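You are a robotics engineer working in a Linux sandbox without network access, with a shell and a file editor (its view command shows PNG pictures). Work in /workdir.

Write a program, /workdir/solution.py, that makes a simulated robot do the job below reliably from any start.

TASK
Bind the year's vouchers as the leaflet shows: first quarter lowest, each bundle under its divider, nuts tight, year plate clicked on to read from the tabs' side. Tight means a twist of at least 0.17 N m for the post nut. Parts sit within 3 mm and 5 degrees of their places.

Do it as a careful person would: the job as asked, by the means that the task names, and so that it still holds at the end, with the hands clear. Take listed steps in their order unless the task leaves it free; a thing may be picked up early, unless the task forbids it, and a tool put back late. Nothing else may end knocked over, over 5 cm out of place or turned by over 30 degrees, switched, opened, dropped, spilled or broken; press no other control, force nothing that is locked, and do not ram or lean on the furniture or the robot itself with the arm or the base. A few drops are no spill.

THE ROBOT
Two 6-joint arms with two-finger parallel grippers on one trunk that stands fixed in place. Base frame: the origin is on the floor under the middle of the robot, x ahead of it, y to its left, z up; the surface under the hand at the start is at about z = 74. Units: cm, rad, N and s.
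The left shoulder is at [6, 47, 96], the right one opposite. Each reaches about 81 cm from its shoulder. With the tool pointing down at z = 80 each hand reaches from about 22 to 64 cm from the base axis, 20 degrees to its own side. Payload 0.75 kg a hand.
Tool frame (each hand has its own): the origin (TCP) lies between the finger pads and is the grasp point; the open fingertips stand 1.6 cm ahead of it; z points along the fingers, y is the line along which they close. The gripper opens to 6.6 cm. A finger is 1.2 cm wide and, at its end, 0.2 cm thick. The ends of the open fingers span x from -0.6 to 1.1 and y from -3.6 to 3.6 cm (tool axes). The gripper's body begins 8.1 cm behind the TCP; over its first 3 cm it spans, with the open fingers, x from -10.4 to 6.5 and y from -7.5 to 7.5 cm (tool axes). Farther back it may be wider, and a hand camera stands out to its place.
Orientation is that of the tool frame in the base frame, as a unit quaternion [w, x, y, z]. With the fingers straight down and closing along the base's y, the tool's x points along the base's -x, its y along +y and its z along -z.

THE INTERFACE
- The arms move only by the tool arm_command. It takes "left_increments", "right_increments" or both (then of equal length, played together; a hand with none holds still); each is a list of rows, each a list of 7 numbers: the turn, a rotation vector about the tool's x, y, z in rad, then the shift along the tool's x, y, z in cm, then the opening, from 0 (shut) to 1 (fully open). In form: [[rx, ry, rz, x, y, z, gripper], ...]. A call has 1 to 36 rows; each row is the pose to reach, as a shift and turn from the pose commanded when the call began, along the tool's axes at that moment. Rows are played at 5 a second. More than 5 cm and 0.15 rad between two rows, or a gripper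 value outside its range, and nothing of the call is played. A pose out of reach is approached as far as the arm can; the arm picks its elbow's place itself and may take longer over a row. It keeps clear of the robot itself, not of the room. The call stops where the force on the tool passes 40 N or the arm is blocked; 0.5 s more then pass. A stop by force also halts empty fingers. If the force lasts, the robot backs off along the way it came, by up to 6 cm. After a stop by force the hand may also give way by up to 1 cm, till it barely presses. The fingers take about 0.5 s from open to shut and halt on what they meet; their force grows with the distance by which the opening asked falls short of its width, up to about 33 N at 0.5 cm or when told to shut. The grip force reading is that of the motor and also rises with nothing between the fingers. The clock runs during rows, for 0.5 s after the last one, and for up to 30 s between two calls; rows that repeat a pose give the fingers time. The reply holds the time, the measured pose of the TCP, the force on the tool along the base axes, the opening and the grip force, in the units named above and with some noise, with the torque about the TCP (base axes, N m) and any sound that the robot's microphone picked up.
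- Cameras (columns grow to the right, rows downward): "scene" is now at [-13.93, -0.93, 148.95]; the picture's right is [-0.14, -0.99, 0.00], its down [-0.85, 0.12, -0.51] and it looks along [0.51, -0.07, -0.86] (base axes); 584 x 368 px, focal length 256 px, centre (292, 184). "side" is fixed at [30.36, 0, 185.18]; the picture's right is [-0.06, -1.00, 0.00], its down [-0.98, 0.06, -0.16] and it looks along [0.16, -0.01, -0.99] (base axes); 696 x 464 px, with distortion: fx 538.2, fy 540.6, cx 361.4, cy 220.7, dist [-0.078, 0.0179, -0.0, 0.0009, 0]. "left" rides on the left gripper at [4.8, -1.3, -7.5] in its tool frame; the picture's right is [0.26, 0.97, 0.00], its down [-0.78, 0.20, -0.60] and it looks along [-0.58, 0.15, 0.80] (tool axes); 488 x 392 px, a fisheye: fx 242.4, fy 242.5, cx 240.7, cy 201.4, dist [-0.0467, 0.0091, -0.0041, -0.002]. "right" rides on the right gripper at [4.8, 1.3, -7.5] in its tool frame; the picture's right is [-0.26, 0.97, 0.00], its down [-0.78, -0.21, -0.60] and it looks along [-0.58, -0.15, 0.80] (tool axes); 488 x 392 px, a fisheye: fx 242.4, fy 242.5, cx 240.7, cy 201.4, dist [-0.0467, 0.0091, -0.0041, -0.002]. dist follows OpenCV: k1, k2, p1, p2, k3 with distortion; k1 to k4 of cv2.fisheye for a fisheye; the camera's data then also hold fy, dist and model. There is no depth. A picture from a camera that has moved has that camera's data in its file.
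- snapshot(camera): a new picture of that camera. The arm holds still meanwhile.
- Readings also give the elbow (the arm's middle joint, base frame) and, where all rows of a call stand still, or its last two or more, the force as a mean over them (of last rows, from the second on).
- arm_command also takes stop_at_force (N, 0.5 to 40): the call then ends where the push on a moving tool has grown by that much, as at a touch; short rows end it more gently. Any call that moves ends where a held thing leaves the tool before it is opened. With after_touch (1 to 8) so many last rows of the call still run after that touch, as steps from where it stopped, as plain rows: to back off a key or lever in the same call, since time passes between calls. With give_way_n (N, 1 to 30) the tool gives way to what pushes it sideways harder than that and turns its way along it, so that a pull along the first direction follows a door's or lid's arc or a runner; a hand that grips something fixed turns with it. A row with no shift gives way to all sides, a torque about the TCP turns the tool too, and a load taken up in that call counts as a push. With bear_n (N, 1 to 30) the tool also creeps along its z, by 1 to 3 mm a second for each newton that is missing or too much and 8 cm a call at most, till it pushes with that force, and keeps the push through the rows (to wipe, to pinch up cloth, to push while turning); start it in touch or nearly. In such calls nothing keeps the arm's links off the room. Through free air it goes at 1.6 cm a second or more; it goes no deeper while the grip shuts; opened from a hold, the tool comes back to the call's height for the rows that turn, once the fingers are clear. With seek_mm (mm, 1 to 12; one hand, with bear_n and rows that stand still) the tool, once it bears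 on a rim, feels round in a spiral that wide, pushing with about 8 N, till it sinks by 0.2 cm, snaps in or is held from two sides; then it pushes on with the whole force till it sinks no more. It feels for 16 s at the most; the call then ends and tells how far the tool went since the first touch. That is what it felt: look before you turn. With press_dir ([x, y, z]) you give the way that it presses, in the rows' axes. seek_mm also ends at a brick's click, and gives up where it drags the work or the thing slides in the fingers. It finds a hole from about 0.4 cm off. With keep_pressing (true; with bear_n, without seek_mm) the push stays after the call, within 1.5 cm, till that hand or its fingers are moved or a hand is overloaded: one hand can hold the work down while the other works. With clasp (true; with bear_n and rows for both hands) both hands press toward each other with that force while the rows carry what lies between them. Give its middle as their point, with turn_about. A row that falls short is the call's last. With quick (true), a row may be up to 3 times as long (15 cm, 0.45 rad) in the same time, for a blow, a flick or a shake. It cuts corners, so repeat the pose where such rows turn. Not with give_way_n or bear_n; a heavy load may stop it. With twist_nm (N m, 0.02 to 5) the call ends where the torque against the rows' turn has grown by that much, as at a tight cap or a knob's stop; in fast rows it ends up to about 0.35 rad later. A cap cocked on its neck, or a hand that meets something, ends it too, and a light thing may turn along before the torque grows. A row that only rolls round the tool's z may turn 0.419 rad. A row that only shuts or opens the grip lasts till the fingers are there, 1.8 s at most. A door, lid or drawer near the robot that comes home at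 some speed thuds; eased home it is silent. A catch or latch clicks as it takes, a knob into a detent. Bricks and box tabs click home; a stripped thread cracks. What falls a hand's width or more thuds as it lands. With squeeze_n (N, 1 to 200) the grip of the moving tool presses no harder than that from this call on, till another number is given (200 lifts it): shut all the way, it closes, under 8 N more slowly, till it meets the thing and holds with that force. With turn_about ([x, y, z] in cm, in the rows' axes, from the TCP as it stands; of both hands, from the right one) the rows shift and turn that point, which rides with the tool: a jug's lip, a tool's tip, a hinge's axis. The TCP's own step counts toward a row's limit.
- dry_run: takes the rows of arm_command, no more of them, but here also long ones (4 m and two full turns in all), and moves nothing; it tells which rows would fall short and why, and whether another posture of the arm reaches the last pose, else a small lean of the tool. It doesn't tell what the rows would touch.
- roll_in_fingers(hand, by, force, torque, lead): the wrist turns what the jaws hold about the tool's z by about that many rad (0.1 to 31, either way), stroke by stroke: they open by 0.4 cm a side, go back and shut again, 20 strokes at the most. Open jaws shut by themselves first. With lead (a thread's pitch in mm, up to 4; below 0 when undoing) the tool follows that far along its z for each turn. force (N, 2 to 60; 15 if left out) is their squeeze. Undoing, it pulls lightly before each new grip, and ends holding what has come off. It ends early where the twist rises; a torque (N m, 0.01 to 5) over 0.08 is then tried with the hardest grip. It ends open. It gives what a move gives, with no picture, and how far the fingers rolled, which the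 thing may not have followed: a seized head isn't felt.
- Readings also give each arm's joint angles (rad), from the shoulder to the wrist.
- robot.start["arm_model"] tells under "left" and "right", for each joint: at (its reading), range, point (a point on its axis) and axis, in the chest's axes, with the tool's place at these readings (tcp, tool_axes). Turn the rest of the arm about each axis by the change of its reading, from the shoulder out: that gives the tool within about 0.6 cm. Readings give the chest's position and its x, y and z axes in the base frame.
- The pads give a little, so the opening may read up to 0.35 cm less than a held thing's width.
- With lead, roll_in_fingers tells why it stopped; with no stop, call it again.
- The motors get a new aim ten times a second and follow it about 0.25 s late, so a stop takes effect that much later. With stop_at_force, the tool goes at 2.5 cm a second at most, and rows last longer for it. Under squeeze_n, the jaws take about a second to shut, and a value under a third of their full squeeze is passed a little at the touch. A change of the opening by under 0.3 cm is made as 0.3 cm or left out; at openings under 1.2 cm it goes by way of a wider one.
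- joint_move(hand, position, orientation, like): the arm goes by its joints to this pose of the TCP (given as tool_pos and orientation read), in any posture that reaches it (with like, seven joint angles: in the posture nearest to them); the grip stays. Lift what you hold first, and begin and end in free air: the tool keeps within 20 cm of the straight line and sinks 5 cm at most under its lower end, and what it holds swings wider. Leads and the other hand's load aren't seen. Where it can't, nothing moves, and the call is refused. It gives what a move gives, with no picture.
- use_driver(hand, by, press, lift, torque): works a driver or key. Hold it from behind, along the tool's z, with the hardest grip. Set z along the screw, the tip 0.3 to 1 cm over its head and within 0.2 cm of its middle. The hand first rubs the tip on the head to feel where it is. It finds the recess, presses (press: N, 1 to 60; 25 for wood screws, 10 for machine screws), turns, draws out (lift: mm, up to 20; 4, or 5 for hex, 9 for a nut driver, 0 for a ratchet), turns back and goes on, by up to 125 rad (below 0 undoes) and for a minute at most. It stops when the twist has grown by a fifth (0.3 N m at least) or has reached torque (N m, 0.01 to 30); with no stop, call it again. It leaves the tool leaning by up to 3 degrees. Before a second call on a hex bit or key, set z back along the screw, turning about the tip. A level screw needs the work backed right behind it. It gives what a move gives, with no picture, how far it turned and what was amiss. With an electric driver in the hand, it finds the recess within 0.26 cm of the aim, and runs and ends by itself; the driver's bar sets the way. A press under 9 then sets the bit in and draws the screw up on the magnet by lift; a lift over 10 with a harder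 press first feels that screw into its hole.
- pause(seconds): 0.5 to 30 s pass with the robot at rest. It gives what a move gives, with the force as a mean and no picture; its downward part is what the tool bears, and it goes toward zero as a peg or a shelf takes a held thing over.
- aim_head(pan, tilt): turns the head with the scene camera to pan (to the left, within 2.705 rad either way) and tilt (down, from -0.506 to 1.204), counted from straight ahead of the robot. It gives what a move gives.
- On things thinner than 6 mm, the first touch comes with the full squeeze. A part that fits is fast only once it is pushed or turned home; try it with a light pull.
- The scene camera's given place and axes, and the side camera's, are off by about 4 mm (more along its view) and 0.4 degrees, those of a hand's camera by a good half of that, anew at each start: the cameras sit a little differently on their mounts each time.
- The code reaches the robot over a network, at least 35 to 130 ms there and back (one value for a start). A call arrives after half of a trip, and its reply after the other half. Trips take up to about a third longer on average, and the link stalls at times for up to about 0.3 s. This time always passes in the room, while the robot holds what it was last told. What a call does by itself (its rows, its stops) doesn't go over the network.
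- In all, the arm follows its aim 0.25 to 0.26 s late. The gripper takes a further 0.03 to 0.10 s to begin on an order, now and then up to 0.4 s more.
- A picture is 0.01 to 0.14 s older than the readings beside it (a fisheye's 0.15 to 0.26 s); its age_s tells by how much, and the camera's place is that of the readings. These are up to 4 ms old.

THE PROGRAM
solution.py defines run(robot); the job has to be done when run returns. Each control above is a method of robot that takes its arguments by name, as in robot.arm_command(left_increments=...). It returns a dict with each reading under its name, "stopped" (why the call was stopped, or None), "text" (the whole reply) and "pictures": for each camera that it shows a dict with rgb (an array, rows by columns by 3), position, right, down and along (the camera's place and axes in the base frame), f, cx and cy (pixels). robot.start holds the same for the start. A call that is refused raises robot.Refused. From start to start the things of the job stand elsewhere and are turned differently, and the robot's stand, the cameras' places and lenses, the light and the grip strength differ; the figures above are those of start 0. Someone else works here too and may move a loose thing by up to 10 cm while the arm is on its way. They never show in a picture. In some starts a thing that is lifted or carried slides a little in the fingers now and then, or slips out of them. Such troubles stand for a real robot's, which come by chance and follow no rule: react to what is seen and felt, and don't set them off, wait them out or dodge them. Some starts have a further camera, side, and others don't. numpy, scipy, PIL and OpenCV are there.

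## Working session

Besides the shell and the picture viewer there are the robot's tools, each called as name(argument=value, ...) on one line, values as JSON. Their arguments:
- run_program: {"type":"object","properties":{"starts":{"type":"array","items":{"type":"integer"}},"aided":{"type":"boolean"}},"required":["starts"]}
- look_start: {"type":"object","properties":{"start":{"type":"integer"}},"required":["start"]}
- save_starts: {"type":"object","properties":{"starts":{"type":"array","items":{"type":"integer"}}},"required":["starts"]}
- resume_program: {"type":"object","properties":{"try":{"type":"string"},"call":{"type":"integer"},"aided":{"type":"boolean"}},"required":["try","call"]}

Start 0 reads:
time: 0.0
left_tool_pos: [33.43, 11.17, 102.73]
left_orientation: [-0.005, 0.002, 1.0, 0.005]
left_force: [0.2, -0.6, 0.3]
left_torque: [0.01, -0.01, 0.0]
left_finger_gap: 6.59
left_grasp_force: 0.1
left_joint angles: [0.916, 0.333, 0.0, 1.229, 0.002, 1.597, 0.911]
left_elbow: [15.39, 34.81, 122.39]
right_tool_pos: [29.85, -18.95, 109.03]
right_orientation: [-0.003, -0.001, 1.0, -0.005]
right_force: [-0.5, -0.1, -0.1]
right_torque: [-0.02, 0.02, -0.01]
right_finger_gap: 6.59
right_grasp_force: 0.0
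right_joint angles: [0.867, 0.042, 0.0, 1.419, -0.002, 1.693, 0.864]
right_elbow: [10.71, -41.5, 125.72]
chest position: [0.01, 0.01, 96.0]
chest axes: [[1.0, 0.0, 0.0], [0.0, 1.0, 0.0], [0.0, 0.0, 1.0]]
head pan, tilt: [-0.136, 1.031]
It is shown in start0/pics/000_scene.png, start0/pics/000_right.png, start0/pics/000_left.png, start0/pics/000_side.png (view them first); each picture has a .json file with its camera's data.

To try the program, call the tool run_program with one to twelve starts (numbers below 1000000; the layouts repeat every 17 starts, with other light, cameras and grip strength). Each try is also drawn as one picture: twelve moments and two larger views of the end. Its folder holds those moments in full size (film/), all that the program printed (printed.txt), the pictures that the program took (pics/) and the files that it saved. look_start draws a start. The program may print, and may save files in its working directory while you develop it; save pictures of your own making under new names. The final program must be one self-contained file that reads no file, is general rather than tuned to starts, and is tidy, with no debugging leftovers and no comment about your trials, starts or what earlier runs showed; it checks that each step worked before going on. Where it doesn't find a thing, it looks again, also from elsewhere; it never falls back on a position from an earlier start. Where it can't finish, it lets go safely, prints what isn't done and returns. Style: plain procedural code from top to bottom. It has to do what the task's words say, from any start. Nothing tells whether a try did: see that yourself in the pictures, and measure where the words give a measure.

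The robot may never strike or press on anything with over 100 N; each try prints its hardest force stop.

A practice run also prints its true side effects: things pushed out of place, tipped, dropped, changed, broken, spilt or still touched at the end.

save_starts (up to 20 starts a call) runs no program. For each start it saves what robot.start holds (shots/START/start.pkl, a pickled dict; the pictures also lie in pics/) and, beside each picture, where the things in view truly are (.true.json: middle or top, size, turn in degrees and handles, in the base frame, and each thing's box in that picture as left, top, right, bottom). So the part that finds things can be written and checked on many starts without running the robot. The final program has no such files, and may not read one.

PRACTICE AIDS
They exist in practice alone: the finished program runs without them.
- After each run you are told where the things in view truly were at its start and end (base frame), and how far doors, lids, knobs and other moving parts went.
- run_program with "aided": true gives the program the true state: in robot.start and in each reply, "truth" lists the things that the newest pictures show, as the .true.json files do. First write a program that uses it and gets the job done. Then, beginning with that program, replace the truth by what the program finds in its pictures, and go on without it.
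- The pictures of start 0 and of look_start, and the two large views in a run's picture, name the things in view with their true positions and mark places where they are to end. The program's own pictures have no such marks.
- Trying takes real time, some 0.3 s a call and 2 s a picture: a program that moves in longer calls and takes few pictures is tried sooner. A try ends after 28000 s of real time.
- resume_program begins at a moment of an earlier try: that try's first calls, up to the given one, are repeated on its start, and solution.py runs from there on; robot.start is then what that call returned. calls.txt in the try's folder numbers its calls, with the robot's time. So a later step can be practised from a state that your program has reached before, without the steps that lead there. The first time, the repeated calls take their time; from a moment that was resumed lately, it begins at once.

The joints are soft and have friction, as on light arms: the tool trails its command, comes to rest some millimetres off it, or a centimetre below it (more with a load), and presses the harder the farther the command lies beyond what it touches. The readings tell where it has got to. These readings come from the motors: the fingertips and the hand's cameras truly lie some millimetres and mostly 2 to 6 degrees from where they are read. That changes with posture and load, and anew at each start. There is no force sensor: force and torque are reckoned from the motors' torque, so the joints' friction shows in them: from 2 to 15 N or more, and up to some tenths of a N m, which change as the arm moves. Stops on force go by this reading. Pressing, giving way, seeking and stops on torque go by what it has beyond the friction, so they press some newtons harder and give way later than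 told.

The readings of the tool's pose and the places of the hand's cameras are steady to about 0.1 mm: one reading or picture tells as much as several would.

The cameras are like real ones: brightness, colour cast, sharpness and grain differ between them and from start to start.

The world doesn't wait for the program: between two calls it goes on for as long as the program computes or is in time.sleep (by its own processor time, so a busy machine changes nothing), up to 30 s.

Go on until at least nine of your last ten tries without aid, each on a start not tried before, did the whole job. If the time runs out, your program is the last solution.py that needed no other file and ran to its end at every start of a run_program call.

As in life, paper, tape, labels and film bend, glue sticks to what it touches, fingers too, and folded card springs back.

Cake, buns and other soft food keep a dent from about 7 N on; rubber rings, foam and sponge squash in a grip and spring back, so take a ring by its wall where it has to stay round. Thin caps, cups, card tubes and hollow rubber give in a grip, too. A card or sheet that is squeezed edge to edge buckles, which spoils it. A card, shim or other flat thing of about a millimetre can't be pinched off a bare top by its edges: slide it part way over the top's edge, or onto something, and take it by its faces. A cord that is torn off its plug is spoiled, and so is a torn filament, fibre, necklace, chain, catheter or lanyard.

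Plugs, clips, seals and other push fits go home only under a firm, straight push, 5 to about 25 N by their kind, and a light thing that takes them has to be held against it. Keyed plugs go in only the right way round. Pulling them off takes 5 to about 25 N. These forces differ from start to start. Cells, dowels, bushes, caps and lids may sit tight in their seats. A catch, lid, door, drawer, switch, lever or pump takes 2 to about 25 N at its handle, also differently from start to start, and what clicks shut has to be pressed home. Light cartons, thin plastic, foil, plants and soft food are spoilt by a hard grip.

```bash
cd /workdir; ls -laR . | head -50; cat start0/pics/*.json; nproc; free -g; python3 -c "import sys, cv2, scipy, numpy; print(sys.version, cv2.__version__, scipy.__version__, numpy.__version__)"
```

```text
.:
total 16
drwxr-xr-x  4 agent agent 4096 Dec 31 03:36 .
drwxr-xr-x 22 root  root  4096 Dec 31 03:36 ..
drwxr-xr-x  2 agent agent 4096 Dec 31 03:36 pics
drwxr-xr-x  3 agent agent 4096 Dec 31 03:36 start0

./pics:
total 8
drwxr-xr-x 2 agent agent 4096 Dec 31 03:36 .
drwxr-xr-x 4 agent agent 4096 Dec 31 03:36 ..

./start0:
total 12
drwxr-xr-x 3 agent agent 4096 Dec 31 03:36 .
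drwxr-xr-x 4 agent agent 4096 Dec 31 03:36 ..
drwxr-xr-x 2 agent agent 4096 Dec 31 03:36 pics

./start0/pics:
total 1384
drwxr-xr-x 2 agent agent   4096 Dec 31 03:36 .
drwxr-xr-x 3 agent agent   4096 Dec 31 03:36 ..
-rw-r--r-- 1 agent agent    268 Jan  1  1970 000_left.json
-rw-r--r-- 1 agent agent 300086 Jan  1  1970 000_left.png
-rw-r--r-- 1 agent agent    275 Jan  1  1970 000_right.json
-rw-r--r-- 1 agent agent 247345 Jan  1  1970 000_right.png
-rw-r--r-- 1 agent agent    196 Jan  1  1970 000_scene.json
-rw-r--r-- 1 agent agent 336161 Jan  1  1970 000_scene.png
-rw-r--r-- 1 agent agent    266 Jan  1  1970 000_side.json
-rw-r--r-- 1 agent agent 495880 Jan  1  1970 000_side.png
{"position": [28.68, 9.88, 110.27], "right": [-0.2533, 0.9673, 0.0131], "down": [0.783, 0.197, 0.59], "along": [0.5681, 0.1597, -0.8073], "f": 242.4, "cx": 240.7, "cy": 201.4, "fy": 242.5, "dist": [-0.0467, 0.0091, -0.0041, -0.002], "model": "fisheye", "age_s": 0.232}{"position": [25.09, -17.55, 116.48], "right": [0.2541, 0.9671, -0.0125], "down": [0.7796, -0.1972, 0.5945], "along": [0.5725, -0.1609, -0.804], "f": 242.4, "cx": 240.7, "cy": 201.4, "fy": 242.5, "dist": [-0.0467, 0.0091, -0.0041, -0.002], "model": "fisheye", "age_s": 0.211}{"position": [-13.93, -0.93, 148.95], "right": [-0.136, -0.9907, 0.0], "down": [-0.8505, 0.1168, -0.5129], "along": [0.5081, -0.0698, -0.8584], "f": 256.4, "cx": 292.0, "cy": 184.0, "age_s": 0.05}{"position": [30.36, 0.0, 185.18], "right": [-0.0621, -0.9981, 0.0], "down": [-0.985, 0.0613, -0.161], "along": [0.1607, -0.01, -0.9869], "f": 538.2, "cx": 361.4, "cy": 220.7, "fy": 540.6, "dist": [-0.078, 0.0179, -0.0, 0.0009, 0], "model": "radial", "age_s": 0.104}2
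               total        used        free      shared  buff/cache   available
Mem:               3           0           3           0           0           3
Swap:              0           0           0
3.13.15 (main, Aug  5 2026, 12:25:43) [GCC 15.3.0] 4.12.0 1.16.1 2.3.5
```

View /workdir/start0/pics/000_scene.png

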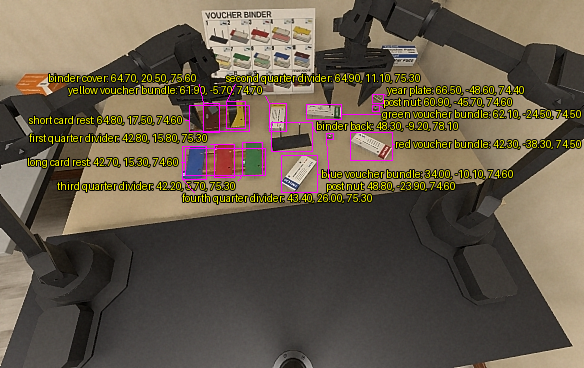

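View /workdir/start0/pics/000_side.png

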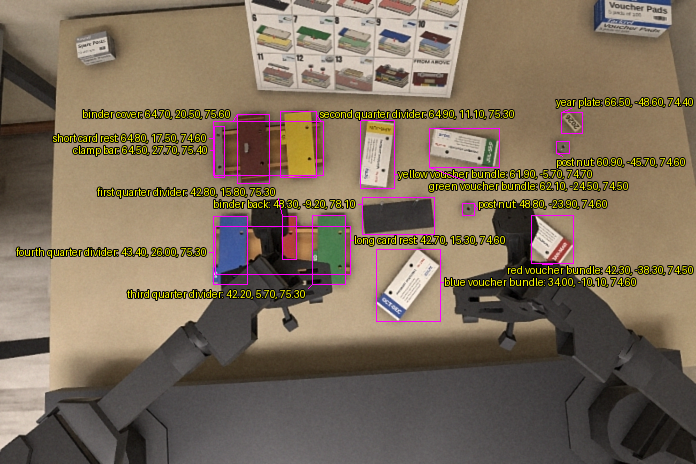

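View /workdir/start0/pics/000_left.png

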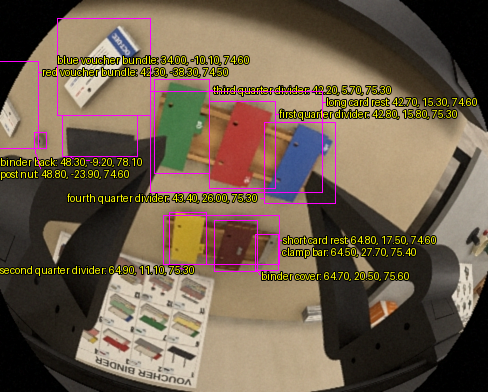

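View /workdir/start0/pics/000_right.png

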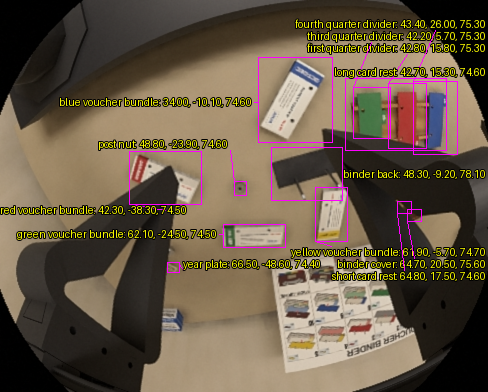

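save_starts(starts=[0,1,2,3,4,5,6,7,8,9,10,11,12,13,14,15,16])

```text
shots/0: start.pkl, pics/000_scene.true.json, pics/000_right.true.json, pics/000_left.true.json, pics/000_side.true.json
shots/1: start.pkl, pics/000_scene.true.json, pics/000_right.true.json, pics/000_left.true.json, pics/000_side.true.json
shots/2: start.pkl, pics/000_scene.true.json, pics/000_right.true.json, pics/000_left.true.json, pics/000_side.true.json
shots/3: start.pkl, pics/000_scene.true.json, pics/000_right.true.json, pics/000_left.true.json, pics/000_side.true.json
shots/4: start.pkl, pics/000_scene.true.json, pics/000_right.true.json, pics/000_left.true.json, pics/000_side.true.json
shots/5: start.pkl, pics/000_scene.true.json, pics/000_right.true.json, pics/000_left.true.json, pics/000_side.true.json
shots/6: start.pkl, pics/000_scene.true.json, pics/000_right.true.json, pics/000_left.true.json, pics/000_side.true.json
shots/7: start.pkl, pics/000_scene.true.json, pics/000_right.true.json, pics/000_left.true.json, pics/000_side.true.json
shots/8: start.pkl, pics/000_scene.true.json, pics/000_right.true.json, pics/000_left.true.json, pics/000_side.true.json
shots/9: start.pkl, pics/000_scene.true.json, pics/000_right.true.json, pics/000_left.true.json, pics/000_side.true.json
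shots/10: start.pkl, pics/000_scene.true.json, pics/000_right.true.json, pics/000_left.true.json, pics/000_side.true.json
shots/11: start.pkl, pics/000_scene.true.json, pics/000_right.true.json, pics/000_left.true.json, pics/000_side.true.json
shots/12: start.pkl, pics/000_scene.true.json, pics/000_right.true.json, pics/000_left.true.json, pics/000_side.true.json
shots/13: start.pkl, pics/000_scene.true.json, pics/000_right.true.json, pics/000_left.true.json, pics/000_side.true.json
shots/14: start.pkl, pics/000_scene.true.json, pics/000_right.true.json, pics/000_left.true.json, pics/000_side.true.json
shots/15: start.pkl, pics/000_scene.true.json, pics/000_right.true.json, pics/000_left.true.json, pics/000_side.true.json
shots/16: start.pkl, pics/000_scene.true.json, pics/000_right.true.json, pics/000_left.true.json, pics/000_side.true.json
```

look_start(start=1)

```text
time: 0.0
left_tool_pos: [34.2, 24.06, 106.81]
left_orientation: [-0.005, 0.002, 1.0, 0.005]
left_force: [-0.3, 0.5, -0.7]
left_torque: [0.0, -0.04, -0.07]
left_finger_gap: 6.61
left_grasp_force: 0.0
left_joint angles: [0.684, 0.024, 0.0, 1.517, -0.002, 1.616, 0.679]
left_elbow: [11.18, 42.8, 125.9]
right_tool_pos: [34.06, -9.09, 100.05]
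right_orientation: [-0.004, -0.002, 1.0, -0.006]
right_force: [0.5, 0.1, -0.1]
right_torque: [-0.02, -0.01, -0.02]
right_finger_gap: 6.61
right_grasp_force: 0.0
right_joint angles: [0.934, 0.414, 0.0, 1.192, 0.0, 1.552, 0.93]
right_elbow: [16.39, -32.9, 121.12]
chest position: [-0.01, -0.0, 95.99]
chest axes: [[1.0, 0.0, 0.0], [0.0, 1.0, 0.0], [0.0, 0.0, 1.0]]
head pan, tilt: [0.168, 1.03]
pictures: runs/002_start1/pics/000_scene.png, runs/002_start1/pics/000_right.png, runs/002_start1/pics/000_left.png, runs/002_start1/pics/000_side.png
```

```bash
cd /workdir; ls shots/0 shots/0/pics; cat shots/0/pics/000_side.true.json; echo; cat shots/0/pics/000_scene.true.json; python3 -c "
import pickle
d=pickle.load(open('shots/0/start.pkl','rb'))
for k,v in d.items():
    if k=='pictures':
        for c,p in v.items(): print(c,{a:(b if a!='rgb' else b.shape) for a,b in p.items()})
    else: print(k,':',v)
"
```

```text
shots/0:
pics
start.pkl

shots/0/pics:
000_left.json
000_left.png
000_left.true.json
000_right.json
000_right.png
000_right.true.json
000_scene.json
000_scene.png
000_scene.true.json
000_side.json
000_side.png
000_side.true.json
{"time_s": 0.0, "things": [{"name": "binder back", "centre": [48.3, -9.2, 78.1], "size": [14.6, 6.0, 8.2], "yaw": -88.0, "tilt": 0, "foot_top_z": [74.0, 82.2], "box": [362, 197, 434, 234]}, {"name": "red voucher bundle", "centre": [42.3, -38.3, 74.5], "size": [14.0, 5.7, 1.1], "yaw": 47.0, "tilt": 0, "foot_top_z": [74.0, 75.1], "box": [531, 215, 573, 263]}, {"name": "first quarter divider", "centre": [42.8, 15.8, 75.3], "size": [14.0, 6.8, 0.2], "yaw": 177.0, "tilt": 0, "foot_top_z": [75.2, 75.4], "box": [282, 216, 296, 259]}, {"name": "yellow voucher bundle", "centre": [61.9, -5.7, 74.7], "size": [14.0, 5.7, 1.4], "yaw": 169.0, "tilt": 0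, "foot_top_z": [74.0, 75.4], "box": [360, 120, 394, 188]}, {"name": "second quarter divider", "centre": [64.9, 11.1, 75.3], "size": [14.0, 6.8, 0.2], "yaw": -178.0, "tilt": 0, "foot_top_z": [75.2, 75.4], "box": [280, 111, 316, 177]}, {"name": "green voucher bundle", "centre": [62.1, -24.5, 74.5], "size": [14.0, 5.7, 1.0], "yaw": 75.0, "tilt": 0, "foot_top_z": [74.0, 75.0], "box": [429, 128, 499, 167]}, {"name": "third quarter divider", "centre": [42.2, 5.7, 75.3], "size": [14.0, 6.8, 0.2], "yaw": 177.0, "tilt": 0, "foot_top_z": [75.2, 75.4], "box": [312, 215, 345, 284]}, {"name": "blue voucher bundle", "centre": [34.0, -10.1, 74.6], "size": [14.0, 5.7, 1.3], "yaw": -42.0, "tilt": 0, "foot_top_z": [74.0, 75.3], "box": [376, 249, 440, 321]}, {"name": "fourth quarter divider", "centre": [43.4, 26.0, 75.3], "size": [14.0, 6.8, 0.2], "yaw": 177.0, "tilt": 0, "foot_top_z": [75.2, 75.4], "box": [213, 216, 247, 284]}, {"name": "binder cover", "centre": [64.7, 20.5, 75.6], "size": [14.6, 5.8, 0.9], "yaw": -178.0, "tilt": 0, "foot_top_z": [75.2, 76.1], "box": [237, 114, 269, 183]}, {"name": "clamp bar", "centre": [64.5, 27.7, 75.4], "size": [11.0, 1.6, 0.5], "yaw": -178.0, "tilt": 0, "foot_top_z": [75.2, 75.7], "box": [214, 126, 224, 177]}, {"name": "post nut", "centre": [60.9, -45.7, 74.6], "size": [2.5, 2.5, 1.3], "yaw": -90.0, "tilt": 0, "foot_top_z": [74.0, 75.3], "box": [556, 141, 569, 153]}, {"name": "post nut", "centre": [48.8, -23.9, 74.6], "size": [2.5, 2.5, 1.3], "yaw": -176.0, "tilt": 0, "foot_top_z": [74.0, 75.3], "box": [462, 203, 474, 215]}, {"name": "year plate", "centre": [66.5, -48.6, 74.4], "size": [4.4, 2.0, 0.9], "yaw": 35.0, "tilt": 0, "foot_top_z": [74.0, 74.9], "box": [561, 112, 582, 133]}, {"name": "long card rest", "centre": [42.7, 15.3, 74.6], "size": [28.0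, 10.0, 1.2], "yaw": -93.0, "tilt": 0, "foot_top_z": [74.0, 75.2], "box": [215, 226, 350, 274]}, {"name": "short card rest", "centre": [64.8, 17.5, 74.6], "size": [23.0, 10.0, 1.2], "yaw": -88.0, "tilt": 0, "foot_top_z": [74.0, 75.2], "box": [213, 121, 323, 175]}]}
{"time_s": 0.0, "things": [{"name": "binder back", "centre": [48.3, -9.2, 78.1], "size": [14.6, 6.0, 8.2], "yaw": -88.0, "tilt": 0, "foot_top_z": [74.0, 82.2], "box": [271, 122, 312, 151]}, {"name": "red voucher bundle", "centre": [42.3, -38.3, 74.5], "size": [14.0, 5.7, 1.1], "yaw": 47.0, "tilt": 0, "foot_top_z": [74.0, 75.1], "box": [350, 132, 392, 160]}, {"name": "first quarter divider", "centre": [42.8, 15.8, 75.3], "size": [14.0, 6.8, 0.2], "yaw": 177.0, "tilt": 0, "foot_top_z": [75.2, 75.4], "box": [214, 144, 234, 177]}, {"name": "yellow voucher bundle", "centre": [61.9, -5.7, 74.7], "size": [14.0, 5.7, 1.4], "yaw": 169.0, "tilt": 0, "foot_top_z": [74.0, 75.4], "box": [269, 103, 286, 131]}, {"name": "second quarter divider", "centre": [64.9, 11.1, 75.3], "size": [14.0, 6.8, 0.2], "yaw": -178.0, "tilt": 0, "foot_top_z": [75.2, 75.4], "box": [226, 101, 245, 128]}, {"name": "green voucher bundle", "centre": [62.1, -24.5, 74.5], "size": [14.0, 5.7, 1.0], "yaw": 75.0, "tilt": 0, "foot_top_z": [74.0, 75.0], "box": [306, 104, 341, 119]}, {"name": "third quarter divider", "centre": [42.2, 5.7, 75.3], "size": [14.0, 6.8, 0.2], "yaw": 177.0, "tilt": 0, "foot_top_z": [75.2, 75.4], "box": [242, 142, 262, 175]}, {"name": "blue voucher bundle", "centre": [34.0, -10.1, 74.6], "size": [14.0, 5.7, 1.3], "yaw": -42.0, "tilt": 0, "foot_top_z": [74.0, 75.3], "box": [281, 155, 317, 192]}, {"name": "fourth quarter divider", "centre": [43.4, 26.0, 75.3], "size": [14.0, 6.8, 0.2], "yaw": 177.0, "tilt": 0, "foot_top_z": [75.2, 75.4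], "box": [182, 146, 206, 179]}, {"name": "binder cover", "centre": [64.7, 20.5, 75.6], "size": [14.6, 5.8, 0.9], "yaw": -178.0, "tilt": 0, "foot_top_z": [75.2, 76.1], "box": [203, 103, 219, 132]}, {"name": "clamp bar", "centre": [64.5, 27.7, 75.4], "size": [11.0, 1.6, 0.5], "yaw": -178.0, "tilt": 0, "foot_top_z": [75.2, 75.7]}, {"name": "post nut", "centre": [60.9, -45.7, 74.6], "size": [2.5, 2.5, 1.3], "yaw": -90.0, "tilt": 0, "foot_top_z": [74.0, 75.3], "box": [372, 105, 379, 111]}, {"name": "post nut", "centre": [48.8, -23.9, 74.6], "size": [2.5, 2.5, 1.3], "yaw": -176.0, "tilt": 0, "foot_top_z": [74.0, 75.3], "box": [326, 133, 333, 139]}, {"name": "year plate", "centre": [66.5, -48.6, 74.4], "size": [4.4, 2.0, 0.9], "yaw": 35.0, "tilt": 0, "foot_top_z": [74.0, 74.9], "box": [372, 94, 383, 103]}, {"name": "long card rest", "centre": [42.7, 15.3, 74.6], "size": [28.0, 10.0, 1.2], "yaw": -93.0, "tilt": 0, "foot_top_z": [74.0, 75.2], "box": [185, 148, 265, 175]}, {"name": "short card rest", "centre": [64.8, 17.5, 74.6], "size": [23.0, 10.0, 1.2], "yaw": -88.0, "tilt": 0, "foot_top_z": [74.0, 75.2], "box": [189, 105, 249, 131]}]}stopped : None
text : time: 0.0
left_tool_pos: [33.43, 11.17, 102.73]
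left_orientation: [-0.005, 0.002, 1.0, 0.005]
left_force: [0.2, -0.6, 0.3]
left_torque: [0.01, -0.01, 0.0]
left_finger_gap: 6.59
left_grasp_force: 0.1
left_joint angles: [0.916, 0.333, 0.0, 1.229, 0.002, 1.597, 0.911]
left_elbow: [15.39, 34.81, 122.39]
right_tool_pos: [29.85, -18.95, 109.03]
right_orientation: [-0.003, -0.001, 1.0, -0.005]
right_force: [-0.5, -0.1, -0.1]
right_torque: [-0.02, 0.02, -0.01]
right_finger_gap: 6.59
right_grasp_force: 0.0
right_joint angles: [0.867, 0.042, 0.0, 1.419, -0.002, 1.693, 0.864]
right_elbow: [10.71, -41.5, 125.72]
chest position: [0.01, 0.01, 96.0]
chest axes: [[1.0, 0.0, 0.0], [0.0, 1.0, 0.0], [0.0, 0.0, 1.0]]
head pan, tilt: [-0.136, 1.031]
time : 0.0
left_tool_pos : [33.43, 11.17, 102.73]
left_orientation : [-0.005, 0.002, 1.0, 0.005]
left_force : [0.2, -0.6, 0.3]
left_torque : [0.01, -0.01, 0.0]
left_finger_gap : 6.59
left_grasp_force : 0.1
left_joint angles : [0.916, 0.333, 0.0, 1.229, 0.002, 1.597, 0.911]
left_elbow : [15.39, 34.81, 122.39]
right_tool_pos : [29.85, -18.95, 109.03]
right_orientation : [-0.003, -0.001, 1.0, -0.005]
right_force : [-0.5, -0.1, -0.1]
right_torque : [-0.02, 0.02, -0.01]
right_finger_gap : 6.59
right_grasp_force : 0.0
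right_joint angles : [0.867, 0.042, 0.0, 1.419, -0.002, 1.693, 0.864]
right_elbow : [10.71, -41.5, 125.72]
chest position : [0.01, 0.01, 96.0]
chest axes : [[1.0, 0.0, 0.0], [0.0, 1.0, 0.0], [0.0, 0.0, 1.0]]
head pan, tilt : [-0.136, 1.031]
scene {'position': array([-13.93,  -0.93, 148.95]), 'right': array([-0.136 , -0.9907,  0.    ]), 'down': array([-0.8505,  0.1168, -0.5129]), 'along': array([ 0.5081, -0.0698, -0.8584]), 'f': 256.4, 'cx': 292.0, 'cy': 184.0, 'age_s': 0.05, 'rgb': (368, 584, 3)}
right {'position': array([ 25.09, -17.55, 116.48]), 'right': array([ 0.2541,  0.9671, -0.0125]), 'down': array([ 0.7796, -0.1972,  0.5945]), 'along': array([ 0.5725, -0.1609, -0.804 ]), 'f': 242.4, 'cx': 240.7, 'cy': 201.4, 'fy': 242.5, 'dist': array([-0.0467,  0.0091, -0.0041, -0.002 ]), 'model': 'fisheye', 'age_s': 0.211, 'rgb': (392, 488, 3)}
left {'position': array([ 28.68,   9.88, 110.27]), 'right': array([-0.2533,  0.9673,  0.0131]), 'down': array([0.783, 0.197, 0.59 ]), 'along': array([ 0.5681,  0.1597, -0.8073]), 'f': 242.4, 'cx': 240.7, 'cy': 201.4, 'fy': 242.5, 'dist': array([-0.0467,  0.0091, -0.0041, -0.002 ]), 'model': 'fisheye', 'age_s': 0.232, 'rgb': (392, 488, 3)}
side {'position': array([ 30.36,   0.  , 185.18]), 'right': array([-0.0621, -0.9981,  0.    ]), 'down': array([-0.985 ,  0.0613, -0.161 ]), 'along': array([ 0.1607, -0.01  , -0.9869]), 'f': 538.2, 'cx': 361.4, 'cy': 220.7, 'fy': 540.6, 'dist': array([-0.078 ,  0.0179, -0.    ,  0.0009,  0.    ]), 'model': 'radial', 'age_s': 0.104, 'rgb': (464, 696, 3)}
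arm_model : {'left': {'at': [0.91577, 0.33301, 0.0, 1.22801, 0.00244, 1.59628, 0.91124], 'range': [[-3.05433, 3.05433], [-1.81514, 1.22173], [0.0, 0.0], [0.03491, 3.10669], [-3.05433, 3.05433], [-1.8326, 2.19911], [-3.05433, 3.05433]], 'point': [[6.0, 47.0, -4.81], [6.0, 47.0, 0.0], [6.0, 47.0, 0.0], [15.4, 34.76, 26.41], [27.59, 18.9, 26.6], [33.68, 10.97, 26.7], [33.56, 11.09, 16.23]], 'axis': [[0.0, 0.0, -1.0], [0.793, 0.6092, 0.0], [0.0, 0.0, 0.0], [0.793, 0.6092, 0.0], [-0.6092, 0.793, -0.0098], [0.793, 0.6092, -0.0024], [0.0116, -0.011, 0.9999]], 'slides': [False, False, False, False, False, False, False], 'tcp': [33.46, 11.19, 6.73], 'tool_axes': [[-0.9999, 0.0038, 0.0108], [0.0039, 0.9999, 0.011], [-0.0108, 0.011, -0.9999]]}, 'right': {'at': [0.86708, 0.04259, 0.0, 1.41825, -0.00244, 1.69297, 0.86464], 'range': [[-3.05433, 3.05433], [-1.81514, 1.22173], [0.0, 0.0], [0.03491, 3.10669], [-3.05433, 3.05433], [-1.8326, 2.19911], [-3.05433, 3.05433]], 'point': [[6.0, -47.0, -4.8], [6.0, -47.0, 0.0], [6.0, -47.0, 0.0], [10.68, -41.49, 29.72], [23.54, -26.33, 31.91], [29.97, -18.75, 33.01], [29.91, -18.87, 22.54]], 'axis': [[0.0, 0.0, 1.0], [-0.7624, 0.6471, 0.0], [0.0, 0.0, 0.0], [-0.7624, 0.6471, 0.0], [0.6432, 0.7578, 0.1097], [-0.7622, 0.6473, -0.0025], [-0.006, -0.0109, -0.9999]], 'slides': [False, False, False, False, False, False, False], 'tcp': [29.86, -18.97, 13.04], 'tool_axes': [[-1.0, -0.0012, 0.0052], [-0.0013, 0.9999, -0.0109], [-0.0052, -0.0109, -0.9999]]}}
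```

View /workdir/runs/002_start1/pics/000_side.png

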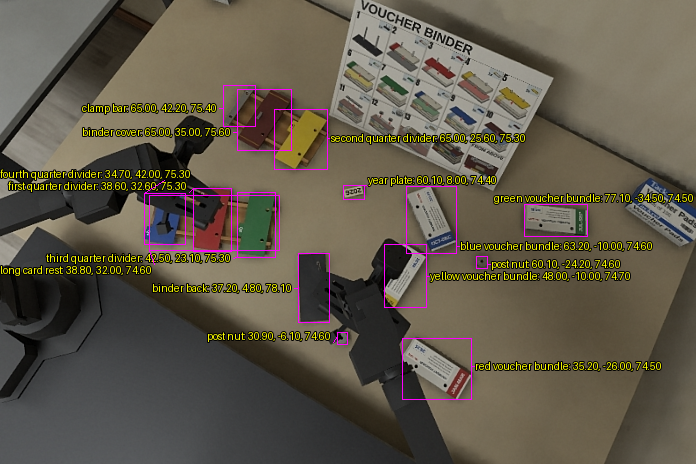

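```bash
cd /workdir; cat > lay.py <<'E'
import json,glob,pickle
import numpy as np
for s in range(17):
    T={}
    for f in sorted(glob.glob(f'shots/{s}/pics/*.true.json')):
        for t in json.load(open(f))['things']:
            T[(t['name'],tuple(t['centre']))]=t
    d=pickle.load(open(f'shots/{s}/start.pkl','rb'))
    print('== start',s,list(d['pictures']),d['left_tool_pos'],d['right_tool_pos'],d['head pan, tilt'], d['chest position'], 'sh',d['arm_model']['left']['point'][1])
    for k,t in sorted(T.items()):
        print('   %-24s'%t['name'],t['centre'],t['size'],t['yaw'],t['foot_top_z'])
E
python3 lay.py | head -180
python3 -c "
import cv2,numpy as np
for cam in ['scene','side']:
  ims=[cv2.resize(cv2.imread(f'shots/{s}/pics/000_{cam}.png'),(584,380)) for s in range(17)]
  ims.append(np.zeros_like(ims[0]))
  for k in range(2):
    cv2.imwrite(f'pics/m_{cam}{k}.png',np.vstack([np.hstack(ims[k*9+i*3:k*9+i*3+3]) for i in range(3)]))
"
```

```text
== start 0 ['scene', 'right', 'left', 'side'] [33.43, 11.17, 102.73] [29.85, -18.95, 109.03] [-0.136, 1.031] [0.01, 0.01, 96.0] sh [6.0, 47.0, 0.0]
   binder back              [48.3, -9.2, 78.1] [14.6, 6.0, 8.2] -88.0 [74.0, 82.2]
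   binder cover             [64.7, 20.5, 75.6] [14.6, 5.8, 0.9] -178.0 [75.2, 76.1]
   blue voucher bundle      [34.0, -10.1, 74.6] [14.0, 5.7, 1.3] -42.0 [74.0, 75.3]
   clamp bar                [64.5, 27.7, 75.4] [11.0, 1.6, 0.5] -178.0 [75.2, 75.7]
   first quarter divider    [42.8, 15.8, 75.3] [14.0, 6.8, 0.2] 177.0 [75.2, 75.4]
   fourth quarter divider   [43.4, 26.0, 75.3] [14.0, 6.8, 0.2] 177.0 [75.2, 75.4]
   green voucher bundle     [62.1, -24.5, 74.5] [14.0, 5.7, 1.0] 75.0 [74.0, 75.0]
   long card rest           [42.7, 15.3, 74.6] [28.0, 10.0, 1.2] -93.0 [74.0, 75.2]
   post nut                 [48.8, -23.9, 74.6] [2.5, 2.5, 1.3] -176.0 [74.0, 75.3]
   post nut                 [60.9, -45.7, 74.6] [2.5, 2.5, 1.3] -90.0 [74.0, 75.3]
   red voucher bundle       [42.3, -38.3, 74.5] [14.0, 5.7, 1.1] 47.0 [74.0, 75.1]
   second quarter divider   [64.9, 11.1, 75.3] [14.0, 6.8, 0.2] -178.0 [75.2, 75.4]
   short card rest          [64.8, 17.5, 74.6] [23.0, 10.0, 1.2] -88.0 [74.0, 75.2]
   third quarter divider    [42.2, 5.7, 75.3] [14.0, 6.8, 0.2] 177.0 [75.2, 75.4]
   year plate               [66.5, -48.6, 74.4] [4.4, 2.0, 0.9] 35.0 [74.0, 74.9]
   yellow voucher bundle    [61.9, -5.7, 74.7] [14.0, 5.7, 1.4] 169.0 [74.0, 75.4]
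== start 1 ['scene', 'right', 'left', 'side'] [34.2, 24.06, 106.81] [34.06, -9.09, 100.05] [0.168, 1.03] [-0.01, -0.0, 95.99] sh [6.0, 47.0, 0.0]
   binder back              [37.2, 4.8, 78.1] [14.6, 6.0, 8.2] -146.0 [74.0, 82.2]
   binder cover             [65.0, 35.0, 75.6] [14.6, 5.8, 0.9] 180.0 [75.2, 76.1]
   blue voucher bundle      [63.2, -10.0, 74.6] [14.0, 5.7, 1.3] 52.0 [74.0, 75.3]
   clamp bar                [65.0, 42.2, 75.4] [11.0, 1.6, 0.5] 180.0 [75.2, 75.7]
   first quarter divider    [38.6, 32.6, 75.3] [14.0, 6.8, 0.2] -157.0 [75.2, 75.4]
   fourth quarter divider   [34.7, 42.0, 75.3] [14.0, 6.8, 0.2] -157.0 [75.2, 75.4]
   green voucher bundle     [77.1, -34.5, 74.5] [14.0, 5.7, 1.0] 114.0 [74.0, 75.0]
   long card rest           [38.8, 32.0, 74.6] [28.0, 10.0, 1.2] -67.0 [74.0, 75.2]
   post nut                 [30.9, -6.1, 74.6] [2.5, 2.5, 1.3] -160.0 [74.0, 75.3]
   post nut                 [60.1, -24.2, 74.6] [2.5, 2.5, 1.3] -31.0 [74.0, 75.3]
   red voucher bundle       [35.2, -26.0, 74.5] [14.0, 5.7, 1.1] 87.0 [74.0, 75.1]
   second quarter divider   [65.0, 25.6, 75.3] [14.0, 6.8, 0.2] 180.0 [75.2, 75.4]
   third quarter divider    [42.5, 23.1, 75.3] [14.0, 6.8, 0.2] -157.0 [75.2, 75.4]
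   year plate               [60.1, 8.0, 74.4] [4.4, 2.0, 0.9] 133.0 [74.0, 74.9]
   yellow voucher bundle    [48.0, -10.0, 74.7] [14.0, 5.7, 1.4] -3.0 [74.0, 75.4]
== start 2 ['scene', 'right', 'left', 'side'] [35.65, 21.72, 106.02] [33.86, -9.64, 99.19] [0.101, 0.794] [-0.01, -0.0, 95.99] sh [6.0, 47.0, 0.0]
   binder back              [43.3, 7.8, 78.1] [14.6, 6.0, 8.2] 46.0 [74.0, 82.2]
   binder cover             [65.2, 33.9, 75.6] [14.6, 5.8, 0.9] 179.0 [75.2, 76.1]
   blue voucher bundle      [63.4, 8.1, 74.6] [14.0, 5.7, 1.3] 169.0 [74.0, 75.3]
   clamp bar                [65.3, 41.1, 75.4] [11.0, 1.6, 0.5] 179.0 [75.2, 75.7]
   first quarter divider    [42.5, 36.2, 75.3] [14.0, 6.8, 0.2] 178.0 [75.2, 75.4]
   fourth quarter divider   [42.8, 46.4, 75.3] [14.0, 6.8, 0.2] 178.0 [75.2, 75.4]
   green voucher bundle     [60.8, -3.3, 74.5] [14.0, 5.7, 1.0] 17.0 [74.0, 75.0]
   long card rest           [42.5, 35.6, 74.6] [28.0, 10.0, 1.2] -92.0 [74.0, 75.2]
   post nut                 [45.3, -20.8, 74.6] [2.5, 2.5, 1.3] 55.0 [74.0, 75.3]
   post nut                 [68.3, -21.7, 74.6] [2.5, 2.5, 1.3] -167.0 [74.0, 75.3]
   red voucher bundle       [40.1, -32.7, 74.5] [14.0, 5.7, 1.1] -159.0 [74.0, 75.1]
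   second quarter divider   [65.0, 24.5, 75.3] [14.0, 6.8, 0.2] 179.0 [75.2, 75.4]
   short card rest          [65.1, 30.9, 74.6] [23.0, 10.0, 1.2] -91.0 [74.0, 75.2]
   third quarter divider    [42.2, 26.0, 75.3] [14.0, 6.8, 0.2] 178.0 [75.2, 75.4]
   year plate               [60.8, -35.7, 74.4] [4.4, 2.0, 0.9] -126.0 [74.0, 74.9]
   yellow voucher bundle    [44.1, -8.9, 74.7] [14.0, 5.7, 1.4] -24.0 [74.0, 75.4]
== start 3 ['scene', 'right', 'left', 'side'] [34.69, 6.21, 101.81] [33.98, -24.33, 110.11] [0.01, 1.018] [0.01, -0.0, 95.98] sh [6.0, 47.0, 0.0]
   binder back              [42.2, -11.9, 78.1] [14.6, 6.0, 8.2] -94.0 [74.0, 82.2]
   binder cover             [64.9, 20.4, 75.6] [14.6, 5.8, 0.9] -170.0 [75.2, 76.1]
   blue voucher bundle      [42.6, -48.0, 74.6] [14.0, 5.7, 1.3] 147.0 [74.0, 75.3]
   clamp bar                [63.7, 27.5, 75.4] [11.0, 1.6, 0.5] -170.0 [75.2, 75.7]
   first quarter divider    [45.7, 14.6, 75.3] [14.0, 6.8, 0.2] 179.0 [75.2, 75.4]
   fourth quarter divider   [46.0, 24.8, 75.3] [14.0, 6.8, 0.2] 179.0 [75.2, 75.4]
   green voucher bundle     [54.7, -65.8, 74.5] [14.0, 5.7, 1.0] -115.0 [74.0, 75.0]
   long card rest           [45.7, 14.0, 74.6] [28.0, 10.0, 1.2] -91.0 [74.0, 75.2]
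   post nut                 [59.4, -15.7, 74.6] [2.5, 2.5, 1.3] 36.0 [74.0, 75.3]
   post nut                 [66.9, -14.1, 74.6] [2.5, 2.5, 1.3] -14.0 [74.0, 75.3]
   red voucher bundle       [36.2, -27.4, 74.5] [14.0, 5.7, 1.1] 6.0 [74.0, 75.1]
   second quarter divider   [66.6, 11.1, 75.3] [14.0, 6.8, 0.2] -170.0 [75.2, 75.4]
   short card rest          [65.4, 17.4, 74.6] [23.0, 10.0, 1.2] -80.0 [74.0, 75.2]
   third quarter divider    [45.5, 4.4, 75.3] [14.0, 6.8, 0.2] 179.0 [75.2, 75.4]
   year plate               [66.0, -21.9, 74.4] [4.4, 2.0, 0.9] -179.0 [74.0, 74.9]
   yellow voucher bundle    [61.0, -31.3, 74.7] [14.0, 5.7, 1.4] 177.0 [74.0, 75.4]
== start 4 ['scene', 'right', 'left', 'side'] [33.37, 25.22, 109.24] [34.64, -6.04, 97.03] [0.009, 0.841] [-0.01, 0.01, 95.99] sh [6.0, 47.0, 0.0]
   binder back              [47.3, 11.1, 78.1] [14.6, 6.0, 8.2] 4.0 [74.0, 82.2]
   binder cover             [68.5, 37.0, 75.6] [14.6, 5.8, 0.9] 170.0 [75.2, 76.1]
   blue voucher bundle      [45.7, -16.9, 74.6] [14.0, 5.7, 1.3] 4.0 [74.0, 75.3]
   clamp bar                [69.8, 44.0, 75.4] [11.0, 1.6, 0.5] 170.0 [75.2, 75.7]
   first quarter divider    [41.1, 35.1, 75.3] [14.0, 6.8, 0.2] -177.0 [75.2, 75.4]
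   fourth quarter divider   [40.6, 45.2, 75.3] [14.0, 6.8, 0.2] -177.0 [75.2, 75.4]
   green voucher bundle     [66.4, 9.9, 74.5] [14.0, 5.7, 1.0] 88.0 [74.0, 75.0]
   long card rest           [41.1, 34.5, 74.6] [28.0, 10.0, 1.2] -87.0 [74.0, 75.2]
   post nut                 [60.2, 0.4, 74.6] [2.5, 2.5, 1.3] 12.0 [74.0, 75.3]
   post nut                 [68.0, -28.7, 74.6] [2.5, 2.5, 1.3] 20.0 [74.0, 75.3]
   red voucher bundle       [37.3, -32.3, 74.5] [14.0, 5.7, 1.1] -127.0 [74.0, 75.1]
   second quarter divider   [66.9, 27.6, 75.3] [14.0, 6.8, 0.2] 170.0 [75.2, 75.4]
   third quarter divider    [41.6, 24.9, 75.3] [14.0, 6.8, 0.2] -177.0 [75.2, 75.4]
   year plate               [53.5, -42.2, 74.4] [4.4, 2.0, 0.9] 106.0 [74.0, 74.9]
   yellow voucher bundle    [42.1, -4.9, 74.7] [14.0, 5.7, 1.4] -1.0 [74.0, 75.4]
== start 5 ['scene', 'right', 'left', 'side'] [27.33, 9.36, 108.43] [39.7, -22.25, 101.56] [-0.143, 0.81] [0.0, -0.01, 96.0] sh [6.0, 47.0, 0.0]
   binder back              [44.0, -2.8, 78.1] [14.6, 6.0, 8.2] 162.0 [74.0, 82.2]
   binder cover             [64.0, 24.5, 75.6] [14.6, 5.8, 0.9] -177.0 [75.2, 76.1]
   blue voucher bundle      [62.1, -9.6, 74.6] [14.0, 5.7, 1.3] 110.0 [74.0, 75.3]
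   clamp bar                [63.6, 31.7, 75.4] [11.0, 1.6, 0.5] -177.0 [75.2, 75.7]
   first quarter divider    [41.5, 23.6, 75.3] [14.0, 6.8, 0.2] 170.0 [75.2, 75.4]
   fourth quarter divider   [43.3, 33.6, 75.3] [14.0, 6.8, 0.2] 170.0 [75.2, 75.4]
   green voucher bundle     [64.9, -42.2, 74.5] [14.0, 5.7, 1.0] -140.0 [74.0, 75.0]
   long card rest           [41.4, 23.1, 74.6] [28.0, 10.0, 1.2] -100.0 [74.0, 75.2]
   post nut                 [59.3, -21.0, 74.6] [2.5, 2.5, 1.3] 61.0 [74.0, 75.3]
   post nut                 [68.8, -22.1, 74.6] [2.5, 2.5, 1.3] 107.0 [74.0, 75.3]
   red voucher bundle       [44.5, -41.1, 74.5] [14.0, 5.7, 1.1] 171.0 [74.0, 75.1]
   second quarter divider   [64.5, 15.0, 75.3] [14.0, 6.8, 0.2] -177.0 [75.2, 75.4]
   third quarter divider    [39.7, 13.6, 75.3] [14.0, 6.8, 0.2] 170.0 [75.2, 75.4]
   year plate               [76.4, -33.5, 74.4] [4.4, 2.0, 0.9] -21.0 [74.0, 74.9]
   yellow voucher bundle    [47.1, -21.8, 74.7] [14.0, 5.7, 1.4] -20.0 [74.0, 75.4]
== start 6 ['scene', 'right', 'left', 'side'] [46.61, 33.09, 99.31] [26.85, -10.69, 107.22] [0.145, 0.785] [0.01, 0.02, 96.0] sh [6.0, 47.0, 0.0]
   binder back              [48.6, 8.8, 78.1] [14.6, 6.0, 8.2] 14.0 [74.0, 82.2]
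   binder cover             [66.7, 37.9, 75.6] [14.6, 5.8, 0.9] 169.0 [75.2, 76.1]
   blue voucher bundle      [36.8, -29.0, 74.6] [14.0, 5.7, 1.3] -18.0 [74.0, 75.3]
   clamp bar                [68.1, 44.9, 75.4] [11.0, 1.6, 0.5] 169.0 [75.2, 75.7]
   first quarter divider    [39.1, 35.2, 75.3] [14.0, 6.8, 0.2] -171.0 [75.2, 75.4]
   fourth quarter divider   [37.6, 45.3, 75.3] [14.0, 6.8, 0.2] -171.0 [75.2, 75.4]
   green voucher bundle     [66.0, 9.1, 74.5] [14.0, 5.7, 1.0] 128.0 [74.0, 75.0]
   long card rest           [39.2, 34.7, 74.6] [28.0, 10.0, 1.2] -81.0 [74.0, 75.2]
   post nut                 [53.2, -0.5, 74.6] [2.5, 2.5, 1.3] -28.0 [74.0, 75.3]
   post nut                 [62.6, -30.7, 74.6] [2.5, 2.5, 1.3] 92.0 [74.0, 75.3]
   red voucher bundle       [54.3, -12.0, 74.5] [14.0, 5.7, 1.1] 52.0 [74.0, 75.1]
   second quarter divider   [64.8, 28.6, 75.3] [14.0, 6.8, 0.2] 169.0 [75.2, 75.4]
   short card rest          [66.1, 34.9, 74.6] [23.0, 10.0, 1.2] -101.0 [74.0, 75.2]
   third quarter divider    [40.7, 25.1, 75.3] [14.0, 6.8, 0.2] -171.0 [75.2, 75.4]
   year plate               [72.4, -24.2, 74.4] [4.4, 2.0, 0.9] 106.0 [74.0, 74.9]
   yellow voucher bundle    [34.7, -14.8, 74.7] [14.0, 5.7, 1.4] 111.0 [74.0, 75.4]
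== start 7 ['scene', 'right', 'left', 'side'] [36.37, 20.47, 99.74] [26.52, -11.32, 107.23] [-0.112, 0.993] [-0.0, -0.0, 95.98] sh [6.0, 47.0, 0.0]
   binder back              [37.5, -3.2, 78.1] [14.6, 6.0, 8.2] 69.0 [74.0, 82.2]
   binder cover             [66.7, 28.5, 75.6] [14.6, 5.8, 0.9] 169.0 [75.2, 76.1]
   blue voucher bundle      [43.3, -25.0, 74.6] [14.0, 5.7, 1.3] -8.0 [74.0, 75.3]
   clamp bar                [68.0, 35.6, 75.4] [11.0, 1.6, 0.5] 169.0 [75.2, 75.7]
   first quarter divider    [45.1, 28.3, 75.3] [14.0, 6.8, 0.2] 165.0 [75.2, 75.4]
   fourth quarter divider   [47.7, 38.2, 75.3] [14.0, 6.8, 0.2] 165.0 [75.2, 75.4]
   green voucher bundle     [55.7, -16.7, 74.5] [14.0, 5.7, 1.0] -179.0 [74.0, 75.0]
   long card rest           [45.0, 27.8, 74.6] [28.0, 10.0, 1.2] -105.0 [74.0, 75.2]
   post nut                 [27.8, -5.2, 74.6] [2.5, 2.5, 1.3] -117.0 [74.0, 75.3]
   post nut                 [55.8, -28.3, 74.6] [2.5, 2.5, 1.3] -10.0 [74.0, 75.3]
   red voucher bundle       [35.4, -37.4, 74.5] [14.0, 5.7, 1.1] -153.0 [74.0, 75.1]
   second quarter divider   [64.9, 19.2, 75.3] [14.0, 6.8, 0.2] 169.0 [75.2, 75.4]
   short card rest          [66.1, 25.6, 74.6] [23.0, 10.0, 1.2] -101.0 [74.0, 75.2]
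   third quarter divider    [42.5, 18.5, 75.3] [14.0, 6.8, 0.2] 165.0 [75.2, 75.4]
   year plate               [60.3, -9.5, 74.4] [4.4, 2.0, 0.9] 79.0 [74.0, 74.9]
   yellow voucher bundle    [58.6, 3.4, 74.7] [14.0, 5.7, 1.4] 163.0 [74.0, 75.4]
== start 8 ['scene', 'right', 'left', 'side'] [34.94, 22.99, 106.3] [27.59, -8.26, 105.45] [-0.11, 1.11] [-0.01, -0.01, 95.99] sh [6.0, 47.0, 0.0]
   binder back              [33.0, 8.8, 78.1] [14.6, 6.0, 8.2] 22.0 [74.0, 82.2]
   binder cover             [65.9, 28.7, 75.6] [14.6, 5.8, 0.9] 172.0 [75.2, 76.1]
   blue voucher bundle      [39.5, -1.5, 74.6] [14.0, 5.7, 1.3] -180.0 [74.0, 75.3]
   clamp bar                [66.8, 35.9, 75.4] [11.0, 1.6, 0.5] 172.0 [75.2, 75.7]
   first quarter divider    [40.5, 35.0, 75.3] [14.0, 6.8, 0.2] -166.0 [75.2, 75.4]
   fourth quarter divider   [38.1, 44.9, 75.3] [14.0, 6.8, 0.2] -166.0 [75.2, 75.4]
   green voucher bundle     [57.2, -16.0, 74.5] [14.0, 5.7, 1.0] 12.0 [74.0, 75.0]
   long card rest           [40.6, 34.5, 74.6] [28.0, 10.0, 1.2] -76.0 [74.0, 75.2]
   post nut                 [38.1, -10.4, 74.6] [2.5, 2.5, 1.3] -142.0 [74.0, 75.3]
   post nut                 [49.9, -26.6, 74.6] [2.5, 2.5, 1.3] 106.0 [74.0, 75.3]
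   red voucher bundle       [37.8, -35.3, 74.5] [14.0, 5.7, 1.1] 57.0 [74.0, 75.1]
   second quarter divider   [64.6, 19.4, 75.3] [14.0, 6.8, 0.2] 172.0 [75.2, 75.4]
   short card rest          [65.5, 25.8, 74.6] [23.0, 10.0, 1.2] -98.0 [74.0, 75.2]
   third quarter divider    [42.9, 25.1, 75.3] [14.0, 6.8, 0.2] -166.0 [75.2, 75.4]
   year plate               [53.9, -38.0, 74.4] [4.4, 2.0, 0.9] 113.0 [74.0, 74.9]
   yellow voucher bundle    [60.3, 4.0, 74.7] [14.0, 5.7, 1.4] 33.0 [74.0, 75.4]
== start 9 ['scene', 'right', 'left', 'side'] [39.09, 14.29, 97.14] [37.2, -26.18, 104.26] [-0.155, 1.047] [-0.01, 0.01, 95.99] sh [6.0, 47.0, 0.0]
   binder back              [42.2, -10.1, 78.1] [14.6, 6.0, 8.2] 169.0 [74.0, 82.2]
   binder cover             [64.4, 16.8, 75.6] [14.6, 5.8, 0.9] -179.0 [75.2, 76.1]
   blue voucher bundle      [42.5, -32.2, 74.6] [14.0, 5.7, 1.3] -1.0 [74.0, 75.3]
   clamp bar                [64.3, 24.0, 75.4] [11.0, 1.6, 0.5] -179.0 [75.2, 75.7]
   first quarter divider    [45.5, 14.0, 75.3] [14.0, 6.8, 0.2] 168.0 [75.2, 75.4]
   fourth quarter divider   [47.7, 24.0, 75.3] [14.0, 6.8, 0.2] 168.0 [75.2, 75.4]
   green voucher bundle     [62.4, -45.6, 74.5] [14.0, 5.7, 1.0] -165.0 [74.0, 75.0]
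   long card rest           [45.4, 13.5, 74.6] [28.0, 10.0, 1.2] -102.0 [74.0, 75.2]
   post nut                 [57.0, -26.0, 74.6] [2.5, 2.5, 1.3] -161.0 [74.0, 75.3]
   post nut                 [77.1, -45.7, 74.6] [2.5, 2.5, 1.3] 158.0 [74.0, 75.3]
   red voucher bundle       [45.6, -44.3, 74.5] [14.0, 5.7, 1.1] -3.0 [74.0, 75.1]
   second quarter divider   [64.6, 7.4, 75.3] [14.0, 6.8, 0.2] -179.0 [75.2, 75.4]
   short card rest          [64.5, 13.8, 74.6] [23.0, 10.0, 1.2] -89.0 [74.0, 75.2]
   third quarter divider    [43.4, 4.0, 75.3] [14.0, 6.8, 0.2] 168.0 [75.2, 75.4]
   year plate               [66.6, -55.8, 74.4] [4.4, 2.0, 0.9] -160.0 [74.0, 74.9]
   yellow voucher bundle    [59.9, -18.0, 74.7] [14.0, 5.7, 1.4] 1.0 [74.0, 75.4]
== start 10 ['scene', 'right', 'left', 'side'] [40.77, 37.22, 107.15] [28.73, 1.34, 97.02] [0.414, 0.934] [0.01, 0.01, 96.02] sh [6.0, 47.0, 0.0]
   binder back              [41.8, 14.1, 78.1] [14.6, 6.0, 8.2] -15.0 [74.0, 82.2]
   binder cover             [66.1, 48.0, 75.6] [14.6, 5.8, 0.9] -148.0 [75.2, 76.1]
   blue voucher bundle      [58.5, 12.2, 74.6] [14.0, 5.7, 1.3] 49.0 [74.0, 75.3]
   clamp bar                [62.3, 54.1, 75.4] [11.0, 1.6, 0.5] -148.0 [75.2, 75.7]
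   first quarter divider    [37.8, 37.2, 75.3] [14.0, 6.8, 0.2] 172.0 [75.2, 75.4]
   fourth quarter divider   [39.3, 47.3, 75.3] [14.0, 6.8, 0.2] 172.0 [75.2, 75.4]
   green voucher bundle     [60.5, -3.2, 74.5] [14.0, 5.7, 1.0] -153.0 [74.0, 75.0]
   long card rest           [37.8, 36.7, 74.6] [28.0, 10.0, 1.2] -98.0 [74.0, 75.2]
   post nut                 [43.0, -5.9, 74.6] [2.5, 2.5, 1.3] -67.0 [74.0, 75.3]
   post nut                 [50.3, -20.1, 74.6] [2.5, 2.5, 1.3] -20.0 [74.0, 75.3]
   red voucher bundle       [28.5, -15.8, 74.5] [14.0, 5.7, 1.1] 30.0 [74.0, 75.1]
   second quarter divider   [71.2, 40.0, 75.3] [14.0, 6.8, 0.2] -148.0 [75.2, 75.4]Traceback (most recent call last):
  File "/workdir/lay.py", line 11, in <module>
    print('   %-24s'%t['name'],t['centre'],t['size'],t['yaw'],t['foot_top_z'])
    ~~~~~^^^^^^^^^^^^^^^^^^^^^^^^^^^^^^^^^^^^^^^^^^^^^^^^^^^^^^^^^^^^^^^^^^^^^
BrokenPipeError: [Errno 32] Broken pipe
```

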